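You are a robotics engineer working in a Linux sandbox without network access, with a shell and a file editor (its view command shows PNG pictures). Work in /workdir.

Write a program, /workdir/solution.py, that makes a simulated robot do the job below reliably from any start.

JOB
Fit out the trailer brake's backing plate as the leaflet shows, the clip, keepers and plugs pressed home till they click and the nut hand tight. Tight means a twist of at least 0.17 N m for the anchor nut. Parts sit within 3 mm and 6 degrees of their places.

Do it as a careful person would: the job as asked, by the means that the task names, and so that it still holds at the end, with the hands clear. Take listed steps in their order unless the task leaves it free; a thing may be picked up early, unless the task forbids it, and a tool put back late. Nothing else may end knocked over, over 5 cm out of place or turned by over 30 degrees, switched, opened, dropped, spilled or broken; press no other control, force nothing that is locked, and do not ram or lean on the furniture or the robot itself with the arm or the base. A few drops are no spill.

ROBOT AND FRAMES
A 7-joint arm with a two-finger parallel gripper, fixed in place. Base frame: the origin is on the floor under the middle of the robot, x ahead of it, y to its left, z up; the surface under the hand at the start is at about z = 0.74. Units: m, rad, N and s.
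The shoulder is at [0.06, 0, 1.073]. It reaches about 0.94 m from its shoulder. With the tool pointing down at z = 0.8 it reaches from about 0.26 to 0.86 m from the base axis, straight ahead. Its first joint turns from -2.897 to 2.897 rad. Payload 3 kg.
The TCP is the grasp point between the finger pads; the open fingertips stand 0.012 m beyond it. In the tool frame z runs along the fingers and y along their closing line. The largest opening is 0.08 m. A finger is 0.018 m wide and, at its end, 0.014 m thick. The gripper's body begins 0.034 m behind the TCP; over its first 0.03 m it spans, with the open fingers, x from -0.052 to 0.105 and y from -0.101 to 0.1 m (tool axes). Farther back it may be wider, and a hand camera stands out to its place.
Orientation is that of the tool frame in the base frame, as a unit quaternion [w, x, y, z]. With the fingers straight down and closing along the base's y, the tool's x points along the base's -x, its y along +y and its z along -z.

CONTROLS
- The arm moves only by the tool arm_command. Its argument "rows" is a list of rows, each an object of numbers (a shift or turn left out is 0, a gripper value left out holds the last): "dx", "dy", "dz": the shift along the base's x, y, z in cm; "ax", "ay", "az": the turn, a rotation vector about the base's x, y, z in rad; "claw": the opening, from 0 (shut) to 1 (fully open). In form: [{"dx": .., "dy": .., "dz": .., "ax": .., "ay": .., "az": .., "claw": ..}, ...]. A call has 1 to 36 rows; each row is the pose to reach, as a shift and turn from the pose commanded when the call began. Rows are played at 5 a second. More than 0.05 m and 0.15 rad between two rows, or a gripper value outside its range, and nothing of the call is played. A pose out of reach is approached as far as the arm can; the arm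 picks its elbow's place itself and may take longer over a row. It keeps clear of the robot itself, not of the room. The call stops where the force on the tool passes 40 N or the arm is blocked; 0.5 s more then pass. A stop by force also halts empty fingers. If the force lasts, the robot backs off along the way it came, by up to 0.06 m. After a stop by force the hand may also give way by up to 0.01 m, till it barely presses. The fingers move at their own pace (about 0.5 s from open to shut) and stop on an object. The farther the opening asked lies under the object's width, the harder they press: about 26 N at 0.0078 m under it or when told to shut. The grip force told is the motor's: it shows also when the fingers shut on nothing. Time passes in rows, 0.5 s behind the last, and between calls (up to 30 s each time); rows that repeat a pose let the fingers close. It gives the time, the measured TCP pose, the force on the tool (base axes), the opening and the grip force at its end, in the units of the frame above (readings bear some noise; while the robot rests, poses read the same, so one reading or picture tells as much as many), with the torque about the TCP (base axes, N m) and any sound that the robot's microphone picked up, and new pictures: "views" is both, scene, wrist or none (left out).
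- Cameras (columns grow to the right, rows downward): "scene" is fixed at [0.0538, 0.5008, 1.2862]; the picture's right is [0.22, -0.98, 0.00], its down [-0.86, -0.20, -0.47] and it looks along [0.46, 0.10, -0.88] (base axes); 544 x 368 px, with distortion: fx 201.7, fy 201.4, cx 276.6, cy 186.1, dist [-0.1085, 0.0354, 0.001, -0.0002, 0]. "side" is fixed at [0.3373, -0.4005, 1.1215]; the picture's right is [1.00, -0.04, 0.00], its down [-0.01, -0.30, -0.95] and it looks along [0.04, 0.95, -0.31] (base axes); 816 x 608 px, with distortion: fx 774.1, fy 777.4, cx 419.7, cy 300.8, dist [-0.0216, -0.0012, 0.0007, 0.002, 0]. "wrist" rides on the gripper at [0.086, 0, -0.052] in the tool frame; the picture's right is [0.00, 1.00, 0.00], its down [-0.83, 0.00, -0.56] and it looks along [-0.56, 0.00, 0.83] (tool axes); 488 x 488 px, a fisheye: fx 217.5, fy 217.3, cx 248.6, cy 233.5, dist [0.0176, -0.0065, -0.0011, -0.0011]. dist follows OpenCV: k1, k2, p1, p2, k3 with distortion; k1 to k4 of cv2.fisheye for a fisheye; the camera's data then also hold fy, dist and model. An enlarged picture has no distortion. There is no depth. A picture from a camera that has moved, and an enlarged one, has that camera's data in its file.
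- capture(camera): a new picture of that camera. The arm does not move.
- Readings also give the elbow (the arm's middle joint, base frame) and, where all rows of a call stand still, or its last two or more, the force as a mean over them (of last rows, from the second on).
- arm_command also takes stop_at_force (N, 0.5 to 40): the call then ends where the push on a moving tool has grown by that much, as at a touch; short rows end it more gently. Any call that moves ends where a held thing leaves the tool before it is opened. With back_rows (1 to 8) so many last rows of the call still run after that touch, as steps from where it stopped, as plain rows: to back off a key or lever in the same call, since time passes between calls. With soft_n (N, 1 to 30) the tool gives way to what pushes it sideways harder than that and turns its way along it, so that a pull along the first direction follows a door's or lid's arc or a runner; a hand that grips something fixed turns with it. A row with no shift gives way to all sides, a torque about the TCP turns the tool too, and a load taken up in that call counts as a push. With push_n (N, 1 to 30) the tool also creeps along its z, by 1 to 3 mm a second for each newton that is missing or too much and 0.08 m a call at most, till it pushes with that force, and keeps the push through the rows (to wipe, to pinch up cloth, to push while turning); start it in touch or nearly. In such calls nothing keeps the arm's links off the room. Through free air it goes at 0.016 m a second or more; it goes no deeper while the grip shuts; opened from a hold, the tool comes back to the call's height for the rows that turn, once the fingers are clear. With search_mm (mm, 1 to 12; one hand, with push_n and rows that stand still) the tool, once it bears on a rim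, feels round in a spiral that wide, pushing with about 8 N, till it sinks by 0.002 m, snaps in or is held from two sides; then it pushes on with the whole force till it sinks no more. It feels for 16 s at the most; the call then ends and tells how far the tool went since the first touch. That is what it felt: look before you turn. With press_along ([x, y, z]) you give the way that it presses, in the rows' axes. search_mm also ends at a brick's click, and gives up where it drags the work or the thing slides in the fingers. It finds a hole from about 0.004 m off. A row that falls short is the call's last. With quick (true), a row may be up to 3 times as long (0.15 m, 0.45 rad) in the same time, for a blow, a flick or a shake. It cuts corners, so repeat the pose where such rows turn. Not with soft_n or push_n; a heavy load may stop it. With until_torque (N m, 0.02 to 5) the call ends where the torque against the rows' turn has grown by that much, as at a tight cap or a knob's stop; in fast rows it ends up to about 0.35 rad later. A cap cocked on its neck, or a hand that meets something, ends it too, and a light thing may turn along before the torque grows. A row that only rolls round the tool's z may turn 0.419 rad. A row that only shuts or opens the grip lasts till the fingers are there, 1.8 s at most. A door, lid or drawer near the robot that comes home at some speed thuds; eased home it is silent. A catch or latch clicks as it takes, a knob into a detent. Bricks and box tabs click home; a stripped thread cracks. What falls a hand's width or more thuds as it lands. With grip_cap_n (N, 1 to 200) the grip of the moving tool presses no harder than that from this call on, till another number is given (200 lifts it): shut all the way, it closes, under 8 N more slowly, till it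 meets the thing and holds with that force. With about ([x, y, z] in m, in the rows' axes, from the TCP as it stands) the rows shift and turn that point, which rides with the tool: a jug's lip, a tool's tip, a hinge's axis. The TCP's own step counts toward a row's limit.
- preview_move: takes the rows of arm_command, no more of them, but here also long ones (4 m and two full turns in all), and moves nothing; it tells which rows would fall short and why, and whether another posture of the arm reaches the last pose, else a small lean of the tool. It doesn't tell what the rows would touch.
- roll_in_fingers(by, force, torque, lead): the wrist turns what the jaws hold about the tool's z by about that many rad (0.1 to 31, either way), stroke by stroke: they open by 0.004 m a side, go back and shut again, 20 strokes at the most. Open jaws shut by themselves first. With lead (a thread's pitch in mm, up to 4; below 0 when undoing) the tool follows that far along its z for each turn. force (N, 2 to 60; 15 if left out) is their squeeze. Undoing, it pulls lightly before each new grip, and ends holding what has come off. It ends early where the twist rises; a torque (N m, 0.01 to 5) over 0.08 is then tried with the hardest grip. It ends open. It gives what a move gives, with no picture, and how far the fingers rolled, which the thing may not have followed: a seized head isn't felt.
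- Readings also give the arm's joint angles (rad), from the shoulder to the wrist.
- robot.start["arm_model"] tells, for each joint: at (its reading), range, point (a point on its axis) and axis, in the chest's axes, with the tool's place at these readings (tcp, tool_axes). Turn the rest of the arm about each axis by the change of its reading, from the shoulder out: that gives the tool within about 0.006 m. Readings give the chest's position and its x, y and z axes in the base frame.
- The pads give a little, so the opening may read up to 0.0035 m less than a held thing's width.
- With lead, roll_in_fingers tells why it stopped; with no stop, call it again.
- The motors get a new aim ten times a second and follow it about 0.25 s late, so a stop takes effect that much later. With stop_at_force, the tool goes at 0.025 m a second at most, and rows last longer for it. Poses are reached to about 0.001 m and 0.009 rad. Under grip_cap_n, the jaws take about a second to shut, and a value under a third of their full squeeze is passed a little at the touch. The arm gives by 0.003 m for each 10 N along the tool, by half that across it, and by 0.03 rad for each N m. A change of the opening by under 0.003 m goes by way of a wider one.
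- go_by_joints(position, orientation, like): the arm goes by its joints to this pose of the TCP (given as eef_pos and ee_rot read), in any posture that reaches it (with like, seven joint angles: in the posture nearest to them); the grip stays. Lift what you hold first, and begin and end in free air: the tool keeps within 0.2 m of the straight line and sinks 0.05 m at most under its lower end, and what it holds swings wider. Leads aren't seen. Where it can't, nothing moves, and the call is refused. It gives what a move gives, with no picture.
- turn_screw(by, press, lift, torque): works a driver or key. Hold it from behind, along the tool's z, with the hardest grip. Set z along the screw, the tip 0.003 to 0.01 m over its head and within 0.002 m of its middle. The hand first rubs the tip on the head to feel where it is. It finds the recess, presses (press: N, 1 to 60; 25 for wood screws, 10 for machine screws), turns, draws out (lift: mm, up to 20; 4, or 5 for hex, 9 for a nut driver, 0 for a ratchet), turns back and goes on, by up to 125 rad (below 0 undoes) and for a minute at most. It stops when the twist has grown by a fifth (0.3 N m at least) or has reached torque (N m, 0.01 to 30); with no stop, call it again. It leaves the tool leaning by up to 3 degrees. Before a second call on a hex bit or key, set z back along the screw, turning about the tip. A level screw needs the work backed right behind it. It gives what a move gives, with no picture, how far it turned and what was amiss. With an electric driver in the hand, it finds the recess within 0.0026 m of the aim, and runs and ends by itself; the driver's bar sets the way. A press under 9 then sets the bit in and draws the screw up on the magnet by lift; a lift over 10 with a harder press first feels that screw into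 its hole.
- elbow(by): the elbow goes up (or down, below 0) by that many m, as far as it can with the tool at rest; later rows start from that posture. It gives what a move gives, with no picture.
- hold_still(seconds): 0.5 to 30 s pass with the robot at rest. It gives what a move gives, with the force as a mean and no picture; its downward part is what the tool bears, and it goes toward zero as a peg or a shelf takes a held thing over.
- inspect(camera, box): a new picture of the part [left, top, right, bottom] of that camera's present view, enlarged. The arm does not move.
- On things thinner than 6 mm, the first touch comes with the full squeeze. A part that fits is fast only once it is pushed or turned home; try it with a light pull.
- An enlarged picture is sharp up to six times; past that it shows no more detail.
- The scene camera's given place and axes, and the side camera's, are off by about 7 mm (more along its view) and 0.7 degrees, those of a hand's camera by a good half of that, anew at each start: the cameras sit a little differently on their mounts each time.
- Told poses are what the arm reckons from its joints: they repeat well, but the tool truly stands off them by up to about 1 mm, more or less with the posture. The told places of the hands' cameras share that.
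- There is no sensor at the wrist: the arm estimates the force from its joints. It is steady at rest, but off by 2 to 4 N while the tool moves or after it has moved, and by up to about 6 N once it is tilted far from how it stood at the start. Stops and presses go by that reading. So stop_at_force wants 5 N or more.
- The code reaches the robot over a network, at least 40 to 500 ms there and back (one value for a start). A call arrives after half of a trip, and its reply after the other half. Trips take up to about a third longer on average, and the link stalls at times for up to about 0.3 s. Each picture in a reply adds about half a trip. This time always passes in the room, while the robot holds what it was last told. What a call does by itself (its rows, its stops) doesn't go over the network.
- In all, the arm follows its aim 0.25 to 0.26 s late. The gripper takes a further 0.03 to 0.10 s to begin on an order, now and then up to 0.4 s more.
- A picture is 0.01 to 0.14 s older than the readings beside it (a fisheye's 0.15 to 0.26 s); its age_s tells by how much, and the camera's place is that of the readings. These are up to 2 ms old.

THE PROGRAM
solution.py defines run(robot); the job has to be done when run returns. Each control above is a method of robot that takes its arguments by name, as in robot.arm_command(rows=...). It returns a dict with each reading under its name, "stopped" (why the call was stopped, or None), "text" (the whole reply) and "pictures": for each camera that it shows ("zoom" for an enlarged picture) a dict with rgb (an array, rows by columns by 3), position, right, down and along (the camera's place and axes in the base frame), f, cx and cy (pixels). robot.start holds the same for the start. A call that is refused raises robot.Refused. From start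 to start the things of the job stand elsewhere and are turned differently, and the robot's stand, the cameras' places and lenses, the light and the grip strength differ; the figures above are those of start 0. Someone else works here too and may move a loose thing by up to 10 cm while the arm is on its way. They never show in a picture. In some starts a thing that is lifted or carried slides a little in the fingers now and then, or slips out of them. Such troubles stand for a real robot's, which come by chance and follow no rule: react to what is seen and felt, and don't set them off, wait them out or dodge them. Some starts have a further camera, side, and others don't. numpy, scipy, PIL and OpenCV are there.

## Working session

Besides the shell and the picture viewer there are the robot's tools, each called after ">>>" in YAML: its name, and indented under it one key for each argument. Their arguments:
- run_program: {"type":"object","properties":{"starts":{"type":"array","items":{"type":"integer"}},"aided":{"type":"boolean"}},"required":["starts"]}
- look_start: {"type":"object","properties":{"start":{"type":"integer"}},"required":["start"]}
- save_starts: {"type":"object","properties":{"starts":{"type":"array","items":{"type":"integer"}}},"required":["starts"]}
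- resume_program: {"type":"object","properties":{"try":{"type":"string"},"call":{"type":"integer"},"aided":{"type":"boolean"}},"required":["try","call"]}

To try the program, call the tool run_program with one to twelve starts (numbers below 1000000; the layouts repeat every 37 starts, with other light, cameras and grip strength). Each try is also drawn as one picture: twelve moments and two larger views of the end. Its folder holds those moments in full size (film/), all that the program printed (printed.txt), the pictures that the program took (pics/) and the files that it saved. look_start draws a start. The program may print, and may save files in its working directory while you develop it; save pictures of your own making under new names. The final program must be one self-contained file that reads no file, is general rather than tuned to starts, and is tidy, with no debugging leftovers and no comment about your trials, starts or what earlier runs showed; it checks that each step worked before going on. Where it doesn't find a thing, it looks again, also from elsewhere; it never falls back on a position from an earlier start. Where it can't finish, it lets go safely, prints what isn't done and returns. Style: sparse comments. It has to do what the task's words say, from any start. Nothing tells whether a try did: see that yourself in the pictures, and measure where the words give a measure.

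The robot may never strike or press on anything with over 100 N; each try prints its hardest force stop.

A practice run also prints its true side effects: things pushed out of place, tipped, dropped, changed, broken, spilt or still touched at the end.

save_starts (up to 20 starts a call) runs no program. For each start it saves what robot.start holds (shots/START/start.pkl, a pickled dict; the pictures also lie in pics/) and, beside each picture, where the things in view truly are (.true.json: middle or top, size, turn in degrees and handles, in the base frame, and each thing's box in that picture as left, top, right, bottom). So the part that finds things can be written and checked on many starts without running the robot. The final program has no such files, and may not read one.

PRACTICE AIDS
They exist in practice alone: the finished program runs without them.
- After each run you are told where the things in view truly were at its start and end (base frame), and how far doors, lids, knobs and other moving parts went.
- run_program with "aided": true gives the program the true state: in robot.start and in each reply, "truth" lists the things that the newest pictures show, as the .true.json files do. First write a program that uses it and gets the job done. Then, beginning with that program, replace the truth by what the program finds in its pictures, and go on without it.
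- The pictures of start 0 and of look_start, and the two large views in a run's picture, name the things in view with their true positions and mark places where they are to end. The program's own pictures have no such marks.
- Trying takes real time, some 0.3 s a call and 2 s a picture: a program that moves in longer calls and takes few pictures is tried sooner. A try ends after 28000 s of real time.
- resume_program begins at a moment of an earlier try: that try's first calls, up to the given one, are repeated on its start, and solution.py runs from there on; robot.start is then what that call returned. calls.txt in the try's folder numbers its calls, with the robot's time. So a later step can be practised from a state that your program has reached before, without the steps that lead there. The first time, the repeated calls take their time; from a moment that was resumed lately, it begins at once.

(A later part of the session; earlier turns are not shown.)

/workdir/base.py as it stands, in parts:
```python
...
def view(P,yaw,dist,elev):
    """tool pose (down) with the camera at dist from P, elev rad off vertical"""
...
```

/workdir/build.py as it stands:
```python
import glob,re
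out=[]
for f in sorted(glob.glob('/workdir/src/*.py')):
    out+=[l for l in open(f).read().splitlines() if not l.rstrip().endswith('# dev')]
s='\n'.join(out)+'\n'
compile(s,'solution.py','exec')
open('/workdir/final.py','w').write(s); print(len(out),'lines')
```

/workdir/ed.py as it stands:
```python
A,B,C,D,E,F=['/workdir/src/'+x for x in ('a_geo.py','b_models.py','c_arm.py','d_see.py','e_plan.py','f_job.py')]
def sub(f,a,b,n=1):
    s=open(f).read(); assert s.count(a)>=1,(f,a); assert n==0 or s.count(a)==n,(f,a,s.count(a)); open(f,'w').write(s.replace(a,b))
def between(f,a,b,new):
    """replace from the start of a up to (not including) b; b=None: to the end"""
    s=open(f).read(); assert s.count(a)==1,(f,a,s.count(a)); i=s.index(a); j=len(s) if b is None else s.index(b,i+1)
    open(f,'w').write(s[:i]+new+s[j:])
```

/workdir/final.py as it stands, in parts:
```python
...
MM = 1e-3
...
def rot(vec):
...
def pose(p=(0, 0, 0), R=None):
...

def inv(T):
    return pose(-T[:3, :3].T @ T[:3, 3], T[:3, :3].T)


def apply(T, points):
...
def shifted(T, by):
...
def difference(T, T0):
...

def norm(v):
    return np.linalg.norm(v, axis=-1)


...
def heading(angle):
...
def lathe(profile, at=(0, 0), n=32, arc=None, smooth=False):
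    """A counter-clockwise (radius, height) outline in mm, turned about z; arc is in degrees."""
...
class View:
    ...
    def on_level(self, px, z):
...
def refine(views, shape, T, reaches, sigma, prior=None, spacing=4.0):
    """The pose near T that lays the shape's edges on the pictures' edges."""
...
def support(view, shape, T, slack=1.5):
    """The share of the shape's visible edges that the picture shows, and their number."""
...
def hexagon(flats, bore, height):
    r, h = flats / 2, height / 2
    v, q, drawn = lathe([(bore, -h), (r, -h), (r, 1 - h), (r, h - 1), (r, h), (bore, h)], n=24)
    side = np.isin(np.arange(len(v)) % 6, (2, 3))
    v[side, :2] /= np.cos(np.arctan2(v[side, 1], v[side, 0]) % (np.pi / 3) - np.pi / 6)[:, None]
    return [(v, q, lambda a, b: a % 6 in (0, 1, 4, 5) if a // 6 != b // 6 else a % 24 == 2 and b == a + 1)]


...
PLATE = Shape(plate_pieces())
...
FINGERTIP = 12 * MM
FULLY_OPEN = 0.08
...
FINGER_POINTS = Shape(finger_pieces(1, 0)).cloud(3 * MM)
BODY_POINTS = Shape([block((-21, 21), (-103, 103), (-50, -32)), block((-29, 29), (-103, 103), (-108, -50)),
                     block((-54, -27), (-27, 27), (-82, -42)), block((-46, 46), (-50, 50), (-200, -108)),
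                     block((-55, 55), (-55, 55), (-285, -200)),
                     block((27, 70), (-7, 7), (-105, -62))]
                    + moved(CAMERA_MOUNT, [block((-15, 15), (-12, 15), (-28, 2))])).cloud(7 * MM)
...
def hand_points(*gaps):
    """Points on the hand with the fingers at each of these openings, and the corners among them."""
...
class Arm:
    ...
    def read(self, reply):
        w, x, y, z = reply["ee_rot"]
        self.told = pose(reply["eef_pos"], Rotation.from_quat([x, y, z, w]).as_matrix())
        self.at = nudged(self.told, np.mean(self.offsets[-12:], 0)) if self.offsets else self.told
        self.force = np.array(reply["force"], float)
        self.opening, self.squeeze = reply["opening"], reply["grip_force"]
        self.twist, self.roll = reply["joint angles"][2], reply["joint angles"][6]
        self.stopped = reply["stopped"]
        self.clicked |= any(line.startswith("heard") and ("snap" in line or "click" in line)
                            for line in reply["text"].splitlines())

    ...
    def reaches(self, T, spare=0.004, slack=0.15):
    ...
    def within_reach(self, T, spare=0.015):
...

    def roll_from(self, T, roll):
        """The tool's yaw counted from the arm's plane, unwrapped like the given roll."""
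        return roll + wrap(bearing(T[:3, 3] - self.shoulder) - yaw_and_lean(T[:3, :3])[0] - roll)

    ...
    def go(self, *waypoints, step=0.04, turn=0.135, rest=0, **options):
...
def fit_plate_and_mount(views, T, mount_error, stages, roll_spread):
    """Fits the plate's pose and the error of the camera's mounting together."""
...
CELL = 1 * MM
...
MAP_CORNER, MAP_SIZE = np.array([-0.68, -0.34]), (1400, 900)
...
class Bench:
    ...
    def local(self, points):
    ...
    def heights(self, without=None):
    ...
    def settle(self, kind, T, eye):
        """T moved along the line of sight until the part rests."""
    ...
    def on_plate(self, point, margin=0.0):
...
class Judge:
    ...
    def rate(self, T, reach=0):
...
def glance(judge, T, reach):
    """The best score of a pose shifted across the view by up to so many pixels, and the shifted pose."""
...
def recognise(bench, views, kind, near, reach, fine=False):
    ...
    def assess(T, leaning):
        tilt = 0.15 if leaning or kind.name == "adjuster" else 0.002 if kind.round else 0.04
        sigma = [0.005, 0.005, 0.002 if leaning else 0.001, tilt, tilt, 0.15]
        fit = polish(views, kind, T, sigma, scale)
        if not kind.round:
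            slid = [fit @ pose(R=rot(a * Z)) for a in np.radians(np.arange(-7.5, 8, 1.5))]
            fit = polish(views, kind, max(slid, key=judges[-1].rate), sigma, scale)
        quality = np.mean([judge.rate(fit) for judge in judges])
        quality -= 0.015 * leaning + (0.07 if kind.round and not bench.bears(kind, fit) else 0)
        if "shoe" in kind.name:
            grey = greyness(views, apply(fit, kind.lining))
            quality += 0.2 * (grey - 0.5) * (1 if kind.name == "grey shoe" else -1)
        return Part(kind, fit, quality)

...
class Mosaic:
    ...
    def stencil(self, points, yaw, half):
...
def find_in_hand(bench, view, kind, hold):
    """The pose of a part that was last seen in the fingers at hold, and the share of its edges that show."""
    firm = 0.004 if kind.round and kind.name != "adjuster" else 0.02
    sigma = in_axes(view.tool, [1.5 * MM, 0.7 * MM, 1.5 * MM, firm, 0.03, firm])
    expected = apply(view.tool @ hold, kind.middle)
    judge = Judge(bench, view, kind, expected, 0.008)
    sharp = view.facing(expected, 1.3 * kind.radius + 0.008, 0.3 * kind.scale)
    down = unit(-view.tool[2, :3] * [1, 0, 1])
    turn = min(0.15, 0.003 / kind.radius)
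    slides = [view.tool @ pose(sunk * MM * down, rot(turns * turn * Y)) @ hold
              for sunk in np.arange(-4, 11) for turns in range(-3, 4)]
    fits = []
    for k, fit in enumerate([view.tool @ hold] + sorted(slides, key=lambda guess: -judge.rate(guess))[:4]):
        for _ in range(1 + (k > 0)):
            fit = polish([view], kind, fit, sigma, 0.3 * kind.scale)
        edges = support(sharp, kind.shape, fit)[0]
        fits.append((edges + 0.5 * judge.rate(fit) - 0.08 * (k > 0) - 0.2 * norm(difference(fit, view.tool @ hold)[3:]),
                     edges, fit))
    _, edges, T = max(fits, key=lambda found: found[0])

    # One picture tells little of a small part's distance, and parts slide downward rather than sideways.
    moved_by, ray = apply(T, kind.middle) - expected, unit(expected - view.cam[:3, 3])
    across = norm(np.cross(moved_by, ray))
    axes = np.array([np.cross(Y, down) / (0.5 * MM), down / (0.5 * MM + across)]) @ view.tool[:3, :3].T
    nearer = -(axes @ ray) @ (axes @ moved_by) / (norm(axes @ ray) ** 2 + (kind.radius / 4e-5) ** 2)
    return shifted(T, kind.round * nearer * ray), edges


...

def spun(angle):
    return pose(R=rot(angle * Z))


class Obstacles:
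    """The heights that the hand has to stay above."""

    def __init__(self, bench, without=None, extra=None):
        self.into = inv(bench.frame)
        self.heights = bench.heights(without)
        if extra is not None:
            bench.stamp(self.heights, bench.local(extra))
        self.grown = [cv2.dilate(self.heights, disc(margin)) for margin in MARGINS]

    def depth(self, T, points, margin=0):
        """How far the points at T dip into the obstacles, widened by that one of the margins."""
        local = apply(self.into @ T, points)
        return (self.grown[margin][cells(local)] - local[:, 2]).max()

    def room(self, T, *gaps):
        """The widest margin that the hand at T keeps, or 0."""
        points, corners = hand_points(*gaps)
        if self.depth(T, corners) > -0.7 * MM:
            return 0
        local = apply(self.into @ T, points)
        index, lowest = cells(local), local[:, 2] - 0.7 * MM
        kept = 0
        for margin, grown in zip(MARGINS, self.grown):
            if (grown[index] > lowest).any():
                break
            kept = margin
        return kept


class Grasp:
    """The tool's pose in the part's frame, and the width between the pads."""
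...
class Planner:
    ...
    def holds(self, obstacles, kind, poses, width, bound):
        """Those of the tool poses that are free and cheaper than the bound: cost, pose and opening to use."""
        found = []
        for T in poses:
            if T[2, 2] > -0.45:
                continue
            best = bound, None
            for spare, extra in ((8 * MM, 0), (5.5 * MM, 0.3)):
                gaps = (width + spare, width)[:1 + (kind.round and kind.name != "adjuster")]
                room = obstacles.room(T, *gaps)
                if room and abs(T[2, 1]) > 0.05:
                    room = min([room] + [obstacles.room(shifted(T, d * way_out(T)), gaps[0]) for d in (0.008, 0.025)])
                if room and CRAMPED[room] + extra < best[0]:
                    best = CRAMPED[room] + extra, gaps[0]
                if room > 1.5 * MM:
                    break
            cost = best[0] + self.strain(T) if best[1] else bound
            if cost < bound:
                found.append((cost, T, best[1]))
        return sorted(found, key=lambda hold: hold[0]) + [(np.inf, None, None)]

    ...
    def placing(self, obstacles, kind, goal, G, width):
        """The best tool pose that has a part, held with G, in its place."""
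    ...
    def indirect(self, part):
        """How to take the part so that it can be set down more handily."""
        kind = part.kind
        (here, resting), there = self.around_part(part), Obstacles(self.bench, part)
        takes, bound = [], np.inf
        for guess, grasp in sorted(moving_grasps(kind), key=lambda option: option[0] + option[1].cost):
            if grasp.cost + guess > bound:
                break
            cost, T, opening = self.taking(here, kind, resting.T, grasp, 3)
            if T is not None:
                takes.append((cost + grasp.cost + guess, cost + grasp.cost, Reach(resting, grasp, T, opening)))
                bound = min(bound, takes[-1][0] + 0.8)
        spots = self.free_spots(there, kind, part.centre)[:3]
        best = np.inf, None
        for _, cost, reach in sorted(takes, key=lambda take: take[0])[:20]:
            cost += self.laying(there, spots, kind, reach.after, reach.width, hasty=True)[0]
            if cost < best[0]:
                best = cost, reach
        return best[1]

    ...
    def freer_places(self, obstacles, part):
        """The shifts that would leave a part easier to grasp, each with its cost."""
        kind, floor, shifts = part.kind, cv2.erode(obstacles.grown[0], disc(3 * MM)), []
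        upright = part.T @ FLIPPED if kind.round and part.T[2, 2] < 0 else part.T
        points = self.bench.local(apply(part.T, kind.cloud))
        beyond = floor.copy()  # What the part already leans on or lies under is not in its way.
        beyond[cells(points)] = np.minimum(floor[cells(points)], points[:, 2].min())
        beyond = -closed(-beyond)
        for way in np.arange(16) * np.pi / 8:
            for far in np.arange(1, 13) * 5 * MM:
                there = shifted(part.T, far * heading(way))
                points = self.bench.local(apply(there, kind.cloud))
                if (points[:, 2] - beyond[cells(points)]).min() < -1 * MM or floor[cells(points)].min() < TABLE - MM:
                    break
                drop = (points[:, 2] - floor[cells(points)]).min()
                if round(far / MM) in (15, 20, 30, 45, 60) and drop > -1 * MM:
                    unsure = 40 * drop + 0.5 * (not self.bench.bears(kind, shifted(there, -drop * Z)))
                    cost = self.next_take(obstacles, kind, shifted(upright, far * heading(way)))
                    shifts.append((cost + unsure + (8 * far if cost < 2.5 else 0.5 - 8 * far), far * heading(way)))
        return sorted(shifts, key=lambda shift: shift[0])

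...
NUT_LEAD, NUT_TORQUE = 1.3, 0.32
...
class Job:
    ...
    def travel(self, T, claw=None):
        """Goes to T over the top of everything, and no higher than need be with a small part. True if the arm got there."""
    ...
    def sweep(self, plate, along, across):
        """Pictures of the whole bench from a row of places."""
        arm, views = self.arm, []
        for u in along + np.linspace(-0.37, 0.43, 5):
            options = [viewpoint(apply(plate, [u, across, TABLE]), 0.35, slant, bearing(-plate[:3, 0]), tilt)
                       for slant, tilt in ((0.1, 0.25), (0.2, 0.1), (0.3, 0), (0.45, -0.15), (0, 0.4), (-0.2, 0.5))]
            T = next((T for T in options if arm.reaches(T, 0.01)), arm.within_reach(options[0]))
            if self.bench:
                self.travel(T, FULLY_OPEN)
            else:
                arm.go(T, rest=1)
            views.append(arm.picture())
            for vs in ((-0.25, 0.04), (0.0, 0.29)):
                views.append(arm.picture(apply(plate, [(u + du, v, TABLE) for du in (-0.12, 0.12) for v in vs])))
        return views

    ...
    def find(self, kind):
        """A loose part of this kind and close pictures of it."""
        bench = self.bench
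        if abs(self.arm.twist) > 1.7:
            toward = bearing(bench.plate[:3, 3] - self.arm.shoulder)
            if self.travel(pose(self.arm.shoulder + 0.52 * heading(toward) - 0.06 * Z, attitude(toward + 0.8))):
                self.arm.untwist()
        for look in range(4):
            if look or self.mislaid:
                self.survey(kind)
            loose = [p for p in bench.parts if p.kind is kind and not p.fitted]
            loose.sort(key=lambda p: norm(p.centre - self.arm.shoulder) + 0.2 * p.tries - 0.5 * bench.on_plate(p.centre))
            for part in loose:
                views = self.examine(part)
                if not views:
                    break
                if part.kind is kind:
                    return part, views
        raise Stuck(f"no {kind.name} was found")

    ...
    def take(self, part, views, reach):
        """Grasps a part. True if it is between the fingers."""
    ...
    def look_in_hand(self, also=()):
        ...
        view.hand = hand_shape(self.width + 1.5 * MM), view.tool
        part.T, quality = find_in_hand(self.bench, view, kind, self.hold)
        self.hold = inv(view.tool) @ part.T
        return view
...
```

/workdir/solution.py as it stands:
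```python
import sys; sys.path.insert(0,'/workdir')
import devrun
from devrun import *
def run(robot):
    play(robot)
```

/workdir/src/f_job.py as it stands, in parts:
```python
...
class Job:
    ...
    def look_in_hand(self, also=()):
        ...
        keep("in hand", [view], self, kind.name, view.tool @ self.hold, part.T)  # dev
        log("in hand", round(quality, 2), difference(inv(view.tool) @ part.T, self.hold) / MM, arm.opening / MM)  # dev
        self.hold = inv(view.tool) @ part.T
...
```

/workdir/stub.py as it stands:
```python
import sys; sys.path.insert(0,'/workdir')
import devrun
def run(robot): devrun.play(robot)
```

```bash
cd /workdir && export OMP_NUM_THREADS=1; cat > tmp/e.py <<'E'
from ed import *
sub(B,"v, q, drawn = lathe([(bore","v, q, _ = lathe([(bore")
sub(C,'''self.force = np.array(reply["force"], float)\n''','''self.force = np.array(reply["force"], float)  # dev\n''')
sub(D,'''at hold, and the share of its edges that show."""''','''at hold."""''')
sub(D,'''        edges = support(sharp, kind.shape, fit)[0]
        fits.append((edges + 0.5 * judge.rate(fit) - 0.08 * (k > 0) - 0.2 * norm(difference(fit, view.tool @ hold)[3:]),
                     edges, fit))
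    _, edges, T = max(fits, key=lambda found: found[0])
''','''        unlikely = 0.08 * (k > 0) + 0.2 * norm(difference(fit, view.tool @ hold)[3:])
        fits.append((support(sharp, kind.shape, fit)[0] + 0.5 * judge.rate(fit) - unlikely, fit))
    T = max(fits, key=lambda found: found[0])[1]
''')
sub(D,"return shifted(T, kind.round * nearer * ray), edges","return shifted(T, kind.round * nearer * ray)")
sub(F,"part.T, quality = find_in_hand(","part.T = find_in_hand(")
sub(F,'log("in hand", round(quality, 2), ','log("in hand", 1.0, ')
E
PYTHONPATH=. python3 tmp/e.py; python3 build.py; awk 'length>120 {print NR": "$0}' final.py; cat summ.py
```

```text
2340 lines
565:     points = np.vstack([(FINGER_POINTS + gap / 2 * Y) * [1, side, 1] for gap in gaps for side in (-1, 1)] + [BODY_POINTS])
717:             if norm(difference(T, self.at) * [1, 1, 0.5, 0.04, 0.04, 0.04]) < 0.3 * MM or not self.go(T, step=0.006, rest=1):
774:         count, labels = cv2.connectedComponents(cv2.morphologyEx(blue.astype(np.uint8), cv2.MORPH_OPEN, np.ones((3, 3))))
881:         fits = [refine([view], PLATE, shifted(self.plate, shift), (12, 8, 5, 3, 2), sigma, spacing=6) for shift in shifts]
1055:         weight = np.repeat(np.array([0.65, 0.35, -0.3, -0.3 * (self.kind.radius < 0.03)]) / np.maximum(counts, 1), counts)
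1123:     guesses = [glance(judges[0], bench.settle(kind, pose(middle, R @ T[:3, :3]) @ pose(-kind.middle), eye), 9) for R in turns]
1166:         results += [assess(T @ pose(R=rot(spin * Z)), leaning) for spin in ((0, 0.35, 0.7) if kind.name == "nut" else (0,))]
1188:             u = bench.local(view.on_level(view.size * np.array([[0, 0], [0, 1], [1, 0], [1, 1]]), self.points[0, 0, 2]))[:, 0]
1226:                 fit = np.maximum(fit, cv2.filter2D(own, -1, stencil / stencil.sum(), borderType=cv2.BORDER_CONSTANT) - 0.3)
1303:         if not any(p.kind is kind and norm(p.centre - part.centre) < min(kind.radius, 0.025) for p in bench.parts + found):
1422:     return [Grasp(pose(-R[:, 2] * (FINGERTIP + back), R @ rot(turn * Z)), width, cost, np.radians(np.arange(0, 360, 10)))
1605:         body = np.vstack([apply(inv(G), kind.sparse) for G in (reach.before, reach.after)] + [hand_points(reach.width)[0]])
1607:         for far, way, turn in itertools.product(np.arange(0.03, 0.2, 0.015), np.arange(-1.5, 1.6, 0.25), (0, -0.35, 0.35)):
1620:                 best = min(best, (cost + self.next_take(obstacles, kind, there), (T, lift)), key=lambda option: option[0])
1650:         offsets = [0 * X] + [0.6 * part.kind.radius * heading(a) for a in np.arange(8) * np.pi / 4] * int(abs(part.T[2, 2]) > 0.99)
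1651:         for turn, lean in itertools.product(range(0, 360, 30), [0 * X] + [0.3 * heading(a) for a in np.arange(6) * np.pi / 3]):
1657:                 behind = ((part.centre - body) @ ahead).max() + ((tips - foot)[tips[:, 2] < foot[2] + high - low] @ ahead).max()
1685:         grid = np.dstack([*np.mgrid[:MAP_SIZE[0]:8, :MAP_SIZE[1]:8] * CELL + MAP_CORNER[:, None, None], heights[::8, ::8]])
1717:         rests = [(np.pi / 2, 0)] if kind.name == "adjuster" else [(0, 0), (np.pi / 2, 2), (np.pi, 4)][:3 if kind.round else 1]
1722:             options += [(cost + 16 * (lean - rest) ** 2 + 0.2 * tilt ** 2, R) for rest, cost in rests if abs(lean - rest) < 0.35]
1736:                 poses = [pose(spot + drop * Z, rot(yaw * Z)) @ pose(-foot, R) for yaw in np.radians(np.arange(0, 360, 30))]
1791:         """Goes to T over the top of everything, and no higher than need be with a small part. True if the arm got there."""
1879:         plate, self.arm.mount_error = fit_plate_and_mount(close + views[3:12], plate, self.arm.mount_error, stages, 0.007)
1900:             if self.travel(next((T for T in options if arm.reaches(T, 0.01)), arm.within_reach(options[0])), FULLY_OPEN):
1973:         part.kind, part.T, part.quality, part.confirmed, part.play = found.kind, found.T, found.quality, True, found.play
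1988:             loose.sort(key=lambda p: norm(p.centre - self.arm.shoulder) + 0.2 * p.tries - 0.5 * bench.on_plate(p.centre))
2151:             _, T, opening = self.planner.placing(obstacles, part.kind, shifted(goal, early * Z), inv(self.hold), self.width)
2231:         """Turns the nut down till it is tight. A nut that is tight from the first stroke isn't felt, so it is eased off."""
2234:             arm.read(self.robot.roll_in_fingers(by=by, force=force, lead=np.sign(by).item() * NUT_LEAD, torque=NUT_TORQUE))
import sys,glob,re
def vec(s): return [[float(x) for x in v.split()] for v in re.findall(r'\[([-0-9. ]+)\]',s)]
for run in sorted(glob.glob(f'runs/{sys.argv[1]}'),key=lambda r:int(r.split('start')[1])):
    print('#####',run); step=''
    for l in open(run+'/log.txt'):
        l=l.rstrip(); w=l.split(); t=' '.join(w[2:])
        if '=====' in l: step=w[3]; continue
        bad=False
        if t.startswith(('lost','travel failed','take failed','no take','felt','rolled','drawn','untwisted','on plate','STUCK','DROP','TRUTH','nudge')) or 'Error' in l or 'Stuck' in l: bad=True
        elif t.startswith('examine'): bad=max(float(x) for x in re.findall(r'\((-?[0-9.]+)\)',t))<0.58
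        elif t.startswith('pregrasp'): bad=float(w[3])<0.45 or float(t.split('astray')[1].split()[0])>1.7
        elif t.startswith('in hand'): v=vec(t)[0]; bad=float(w[4])<0.4 or max(map(abs,v[:3]))>2.5 or max(map(abs,v[3:]))>100
        elif t.startswith('inserted'): bad=vec(t)[0][2]>8 or (vec(t)[0][2]>1.5 and int(step) not in (3,6,7,13,14,16))
        elif t.startswith('pressed'): bad='False' in t
        elif t.startswith('check'): bad=float(w[3])+float(w[4])<0.85 or max(map(abs,vec(t)[0][:3]))>1.5
        elif t.startswith('stock'): bad=int(w[0])>40 or w[3]!='17'; l=l[:24]
        elif t.startswith('down'): bad=abs(vec(t)[0][2])>2.5
        if bad: print(step,re.sub(r' +',' ',re.sub('; the commanded.*','',l))[:int(sys.argv[2]) if len(sys.argv)>2 else 130])
```

```bash
cd /workdir && export OMP_NUM_THREADS=1; cat > tmp/e.py <<'E'
from ed import *
sub(B,"""    points = np.vstack([(FINGER_POINTS + gap / 2 * Y) * [1, side, 1] for gap in gaps for side in (-1, 1)] + [BODY_POINTS])
""","""    fingers = [(FINGER_POINTS + gap / 2 * Y) * [1, side, 1] for gap in gaps for side in (-1, 1)]
    points = np.vstack(fingers + [BODY_POINTS])
""")
sub(C,"""            if norm(difference(T, self.at) * [1, 1, 0.5, 0.04, 0.04, 0.04]) < 0.3 * MM or not self.go(T, step=0.006, rest=1):
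""","""            there = norm(difference(T, self.at) * [1, 1, 0.5, 0.04, 0.04, 0.04]) < 0.3 * MM
            if there or not self.go(T, step=0.006, rest=1):
""")
sub(D,"""        count, labels = cv2.connectedComponents(cv2.morphologyEx(blue.astype(np.uint8), cv2.MORPH_OPEN, np.ones((3, 3))))
""","""        blue = cv2.morphologyEx(blue.astype(np.uint8), cv2.MORPH_OPEN, np.ones((3, 3)))
        count, labels = cv2.connectedComponents(blue)
""")
sub(D,"""        fits = [refine([view], PLATE, shifted(self.plate, shift), (12, 8, 5, 3, 2), sigma, spacing=6) for shift in shifts]
""","""        fits = [refine([view], PLATE, shifted(self.plate, by), (12, 8, 5, 3, 2), sigma, spacing=6) for by in shifts]
""")
sub(D,"""        weight = np.repeat(np.array([0.65, 0.35, -0.3, -0.3 * (self.kind.radius < 0.03)]) / np.maximum(counts, 1), counts)
""","""        shares = np.array([0.65, 0.35, -0.3, -0.3 * (self.kind.radius < 0.03)])
        weight = np.repeat(shares / np.maximum(counts, 1), counts)
""")
sub(D,"""    guesses = [glance(judges[0], bench.settle(kind, pose(middle, R @ T[:3, :3]) @ pose(-kind.middle), eye), 9) for R in turns]
""","""    guesses = [glance(judges[0], bench.settle(kind, pose(middle, R @ T[:3, :3]) @ pose(-kind.middle), eye), 9)
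               for R in turns]
""")
sub(D,"""        results += [assess(T @ pose(R=rot(spin * Z)), leaning) for spin in ((0, 0.35, 0.7) if kind.name == "nut" else (0,))]
""","""        spins = (0, 0.35, 0.7) if kind.name == "nut" else (0,)
        results += [assess(T @ spun(spin), leaning) for spin in spins]
""")
sub(D,"""            slid = [fit @ pose(R=rot(a * Z)) for a""","""            slid = [fit @ spun(a) for a""")
sub(E,'''def spun(angle):
    return pose(R=rot(angle * Z))


''','')
sub(A,'''def inv(T):''','''def spun(angle):
    return pose(R=rot(angle * Z))


def inv(T):''')
sub(D,"""            u = bench.local(view.on_level(view.size * np.array([[0, 0], [0, 1], [1, 0], [1, 1]]), self.points[0, 0, 2]))[:, 0]
""","""            corners = view.size * np.array([[0, 0], [0, 1], [1, 0], [1, 1]])
            u = bench.local(view.on_level(corners, self.points[0, 0, 2]))[:, 0]
""")
sub(D,"""                fit = np.maximum(fit, cv2.filter2D(own, -1, stencil / stencil.sum(), borderType=cv2.BORDER_CONSTANT) - 0.3)
""","""                covered = cv2.filter2D(own, -1, stencil / stencil.sum(), borderType=cv2.BORDER_CONSTANT)
                fit = np.maximum(fit, covered - 0.3)
""")
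sub(D,"""        if not any(p.kind is kind and norm(p.centre - part.centre) < min(kind.radius, 0.025) for p in bench.parts + found):
""","""        if all(norm(p.centre - part.centre) >= min(kind.radius, 0.025) for p in bench.parts + found if p.kind is kind):
""")
sub(E,"""    return [Grasp(pose(-R[:, 2] * (FINGERTIP + back), R @ rot(turn * Z)), width, cost, np.radians(np.arange(0, 360, 10)))
            for turn in (0, np.pi)]
""","""    spins = np.radians(np.arange(0, 360, 10))
    return [Grasp(pose(-R[:, 2] * (FINGERTIP + back), R @ rot(turn * Z)), width, cost, spins) for turn in (0, np.pi)]
""")
sub(E,"""        body = np.vstack([apply(inv(G), kind.sparse) for G in (reach.before, reach.after)] + [hand_points(reach.width)[0]])
""","""        body = np.vstack([apply(inv(reach.before), kind.sparse), apply(inv(reach.after), kind.sparse),
                          hand_points(reach.width)[0]])
""")
sub(E,"""        for far, way, turn in itertools.product(np.arange(0.03, 0.2, 0.015), np.arange(-1.5, 1.6, 0.25), (0, -0.35, 0.35)):
""","""        for far, way, turn in itertools.product(np.arange(0.03, 0.2, 0.015), np.arange(-1.5, 1.6, 0.25),
                                                (0, -0.35, 0.35)):
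""")
sub(E,"""        offsets = [0 * X] + [0.6 * part.kind.radius * heading(a) for a in np.arange(8) * np.pi / 4] * int(abs(part.T[2, 2]) > 0.99)
        for turn, lean in itertools.product(range(0, 360, 30), [0 * X] + [0.3 * heading(a) for a in np.arange(6) * np.pi / 3]):
""","""        offsets = [0 * X]
        if abs(part.T[2, 2]) > 0.99:
            offsets += [0.6 * part.kind.radius * heading(a) for a in np.arange(8) * np.pi / 4]
        leans = [0 * X] + [0.3 * heading(a) for a in np.arange(6) * np.pi / 3]
        for turn, lean in itertools.product(range(0, 360, 30), leans):
""")
sub(E,"""                behind = ((part.centre - body) @ ahead).max() + ((tips - foot)[tips[:, 2] < foot[2] + high - low] @ ahead).max()
""","""                pushing = tips[tips[:, 2] < foot[2] + high - low] - foot
                behind = ((part.centre - body) @ ahead).max() + (pushing @ ahead).max()
""")
sub(E,"""        grid = np.dstack([*np.mgrid[:MAP_SIZE[0]:8, :MAP_SIZE[1]:8] * CELL + MAP_CORNER[:, None, None], heights[::8, ::8]])
""","""        u, v = np.mgrid[:MAP_SIZE[0]:8, :MAP_SIZE[1]:8] * CELL + MAP_CORNER[:, None, None]
        grid = np.dstack([u, v, heights[::8, ::8]])
""")
sub(E,"""        rests = [(np.pi / 2, 0)] if kind.name == "adjuster" else [(0, 0), (np.pi / 2, 2), (np.pi, 4)][:3 if kind.round else 1]
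""","""        rests = [(0, 0), (np.pi / 2, 2), (np.pi, 4)] if kind.round else [(0, 0)]
        if kind.name == "adjuster":
            rests = [(np.pi / 2, 0)]
""")
sub(E,"""            options += [(cost + 16 * (lean - rest) ** 2 + 0.2 * tilt ** 2, R) for rest, cost in rests if abs(lean - rest) < 0.35]
""","""            options += [(cost + 16 * (lean - rest) ** 2 + 0.2 * tilt ** 2, R)
                        for rest, cost in rests if abs(lean - rest) < 0.35]
""")
sub(E,"""                poses = [pose(spot + drop * Z, rot(yaw * Z)) @ pose(-foot, R) for yaw in np.radians(np.arange(0, 360, 30))]
""","""                poses = [pose(spot + drop * Z) @ spun(yaw) @ pose(-foot, R) for yaw in np.arange(12) * np.pi / 6]
""")
sub(A,'''def norm(v):''','''def cost_of(option):
    return option[0]


def norm(v):''')
sub(E,"key=lambda option: option[0])","key=cost_of)",0)
sub(E,"key=lambda hold: hold[0])","key=cost_of)")
sub(E,"key=lambda take: take[0])","key=cost_of)")
sub(E,"key=lambda shift: shift[0])","key=cost_of)")
sub(A,'''def cost_of(option):
    return option[0]


''','')
sub(E,'''class Obstacles:''','''def cost_of(option):
    return option[0]


class Obstacles:''')
sub(F,'''"""Goes to T over the top of everything, and no higher than need be with a small part. True if the arm got there."""''','''"""Goes to T over the top of everything, but low with a small part. True if the arm got there."""''')
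sub(F,"""        plate, self.arm.mount_error = fit_plate_and_mount(close + views[3:12], plate, self.arm.mount_error, stages, 0.007)
        for view in views:
            view.cam = view.told @ self.arm.mount_error
""","""        plate, mount_error = fit_plate_and_mount(close + views[3:12], plate, self.arm.mount_error, stages, 0.007)
        for view in views:
            view.cam = view.told @ mount_error
        self.arm.mount_error = mount_error
""")
sub(F,"""            if self.travel(next((T for T in options if arm.reaches(T, 0.01)), arm.within_reach(options[0])), FULLY_OPEN):
""","""            if self.travel(arm.first_in_reach(options), FULLY_OPEN):
""")
sub(F,"""            T = next((T for T in options if arm.reaches(T, 0.01)), arm.within_reach(options[0]))
""","""            T = arm.first_in_reach(options)
""")
sub(C,'''    def roll_from(''','''    def first_in_reach(self, poses):
        return next((T for T in poses if self.reaches(T, 0.01)), self.within_reach(poses[0]))

    def roll_from(''')
sub(F,"""        part.kind, part.T, part.quality, part.confirmed, part.play = found.kind, found.T, found.quality, True, found.play
""","""        part.kind, part.T, part.quality, part.play = found.kind, found.T, found.quality, found.play
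        part.confirmed = True
""")
sub(F,"""            loose = [p for p in bench.parts if p.kind is kind and not p.fitted]
            loose.sort(key=lambda p: norm(p.centre - self.arm.shoulder) + 0.2 * p.tries - 0.5 * bench.on_plate(p.centre))
""","""            loose = sorted((p for p in bench.parts if p.kind is kind and not p.fitted), key=lambda p: (
                norm(p.centre - self.arm.shoulder) + 0.2 * p.tries - 0.5 * bench.on_plate(p.centre)))
""")
sub(F,"""            _, T, opening = self.planner.placing(obstacles, part.kind, shifted(goal, early * Z), inv(self.hold), self.width)
""","""            above = shifted(goal, early * Z)
            _, T, opening = self.planner.placing(obstacles, part.kind, above, inv(self.hold), self.width)
""")
sub(F,'''"""Turns the nut down till it is tight. A nut that is tight from the first stroke isn't felt, so it is eased off."""''','''"""Turns the nut down till it is tight; one that is tight from the start isn't felt, and is eased off first."""''')
sub(F,"""            arm.read(self.robot.roll_in_fingers(by=by, force=force, lead=np.sign(by).item() * NUT_LEAD, torque=NUT_TORQUE))
""","""            lead = NUT_LEAD if by > 0 else -NUT_LEAD
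            arm.read(self.robot.roll_in_fingers(by=by, force=force, lead=lead, torque=NUT_TORQUE))
""")
E
PYTHONPATH=. python3 tmp/e.py; python3 build.py; awk 'length>120 {print NR": "$0}' final.py; python3 lint.py; cp solution.py stub.py; cp final.py solution.py; python3 -c "
import time;t=time.time();import solution;print(time.time()-t)"; grep -n -E "log\(|keep\(|open\(|pickle|dev" solution.py
```

```text
2369 lines
undefined set()
long lines []
[(403, "# Plate frame, in mm: origin in the middle of the plate's face, y toward its TOP mark."), (964, "# Log red over green, log blue over green (both against the plate's grey), and their spread."), (1342, "# One picture tells little of a small part's distance, and parts slide downward rather than sideways."), (1356, '# The round band that the fingers take: its radius and its ends along the axis, in mm.'), (1453, 'dip = max(0, (R @ rot(askew * X))[:, 2] @ outward)  # The inner finger then hangs lower, over the web.'), (1645, 'beyond = floor.copy()  # What the part already leans on or lies under is not in its way.'), (1877, "# With the plate in the middle of each picture, the camera's roll can't be told from the plate's turn."), (2040, 'part.doubted = True  # Moved, or only hidden from here: the next close look tells.')]
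1.284839153289795
221:            self.blurred[blur] = np.log(cv2.GaussianBlur(self.rgb.astype(np.float32), (0, 0), blur) + 12)
792:            error = abs(np.log(radius / 0.035)) + abs(filled - 0.85)
972:    tones = np.log(rgb.astype(np.float32) / white.astype(np.float32) + 0.05)
1006:    distance = 1.3 ** round(np.log(C[2, 3]) / np.log(1.3))
```

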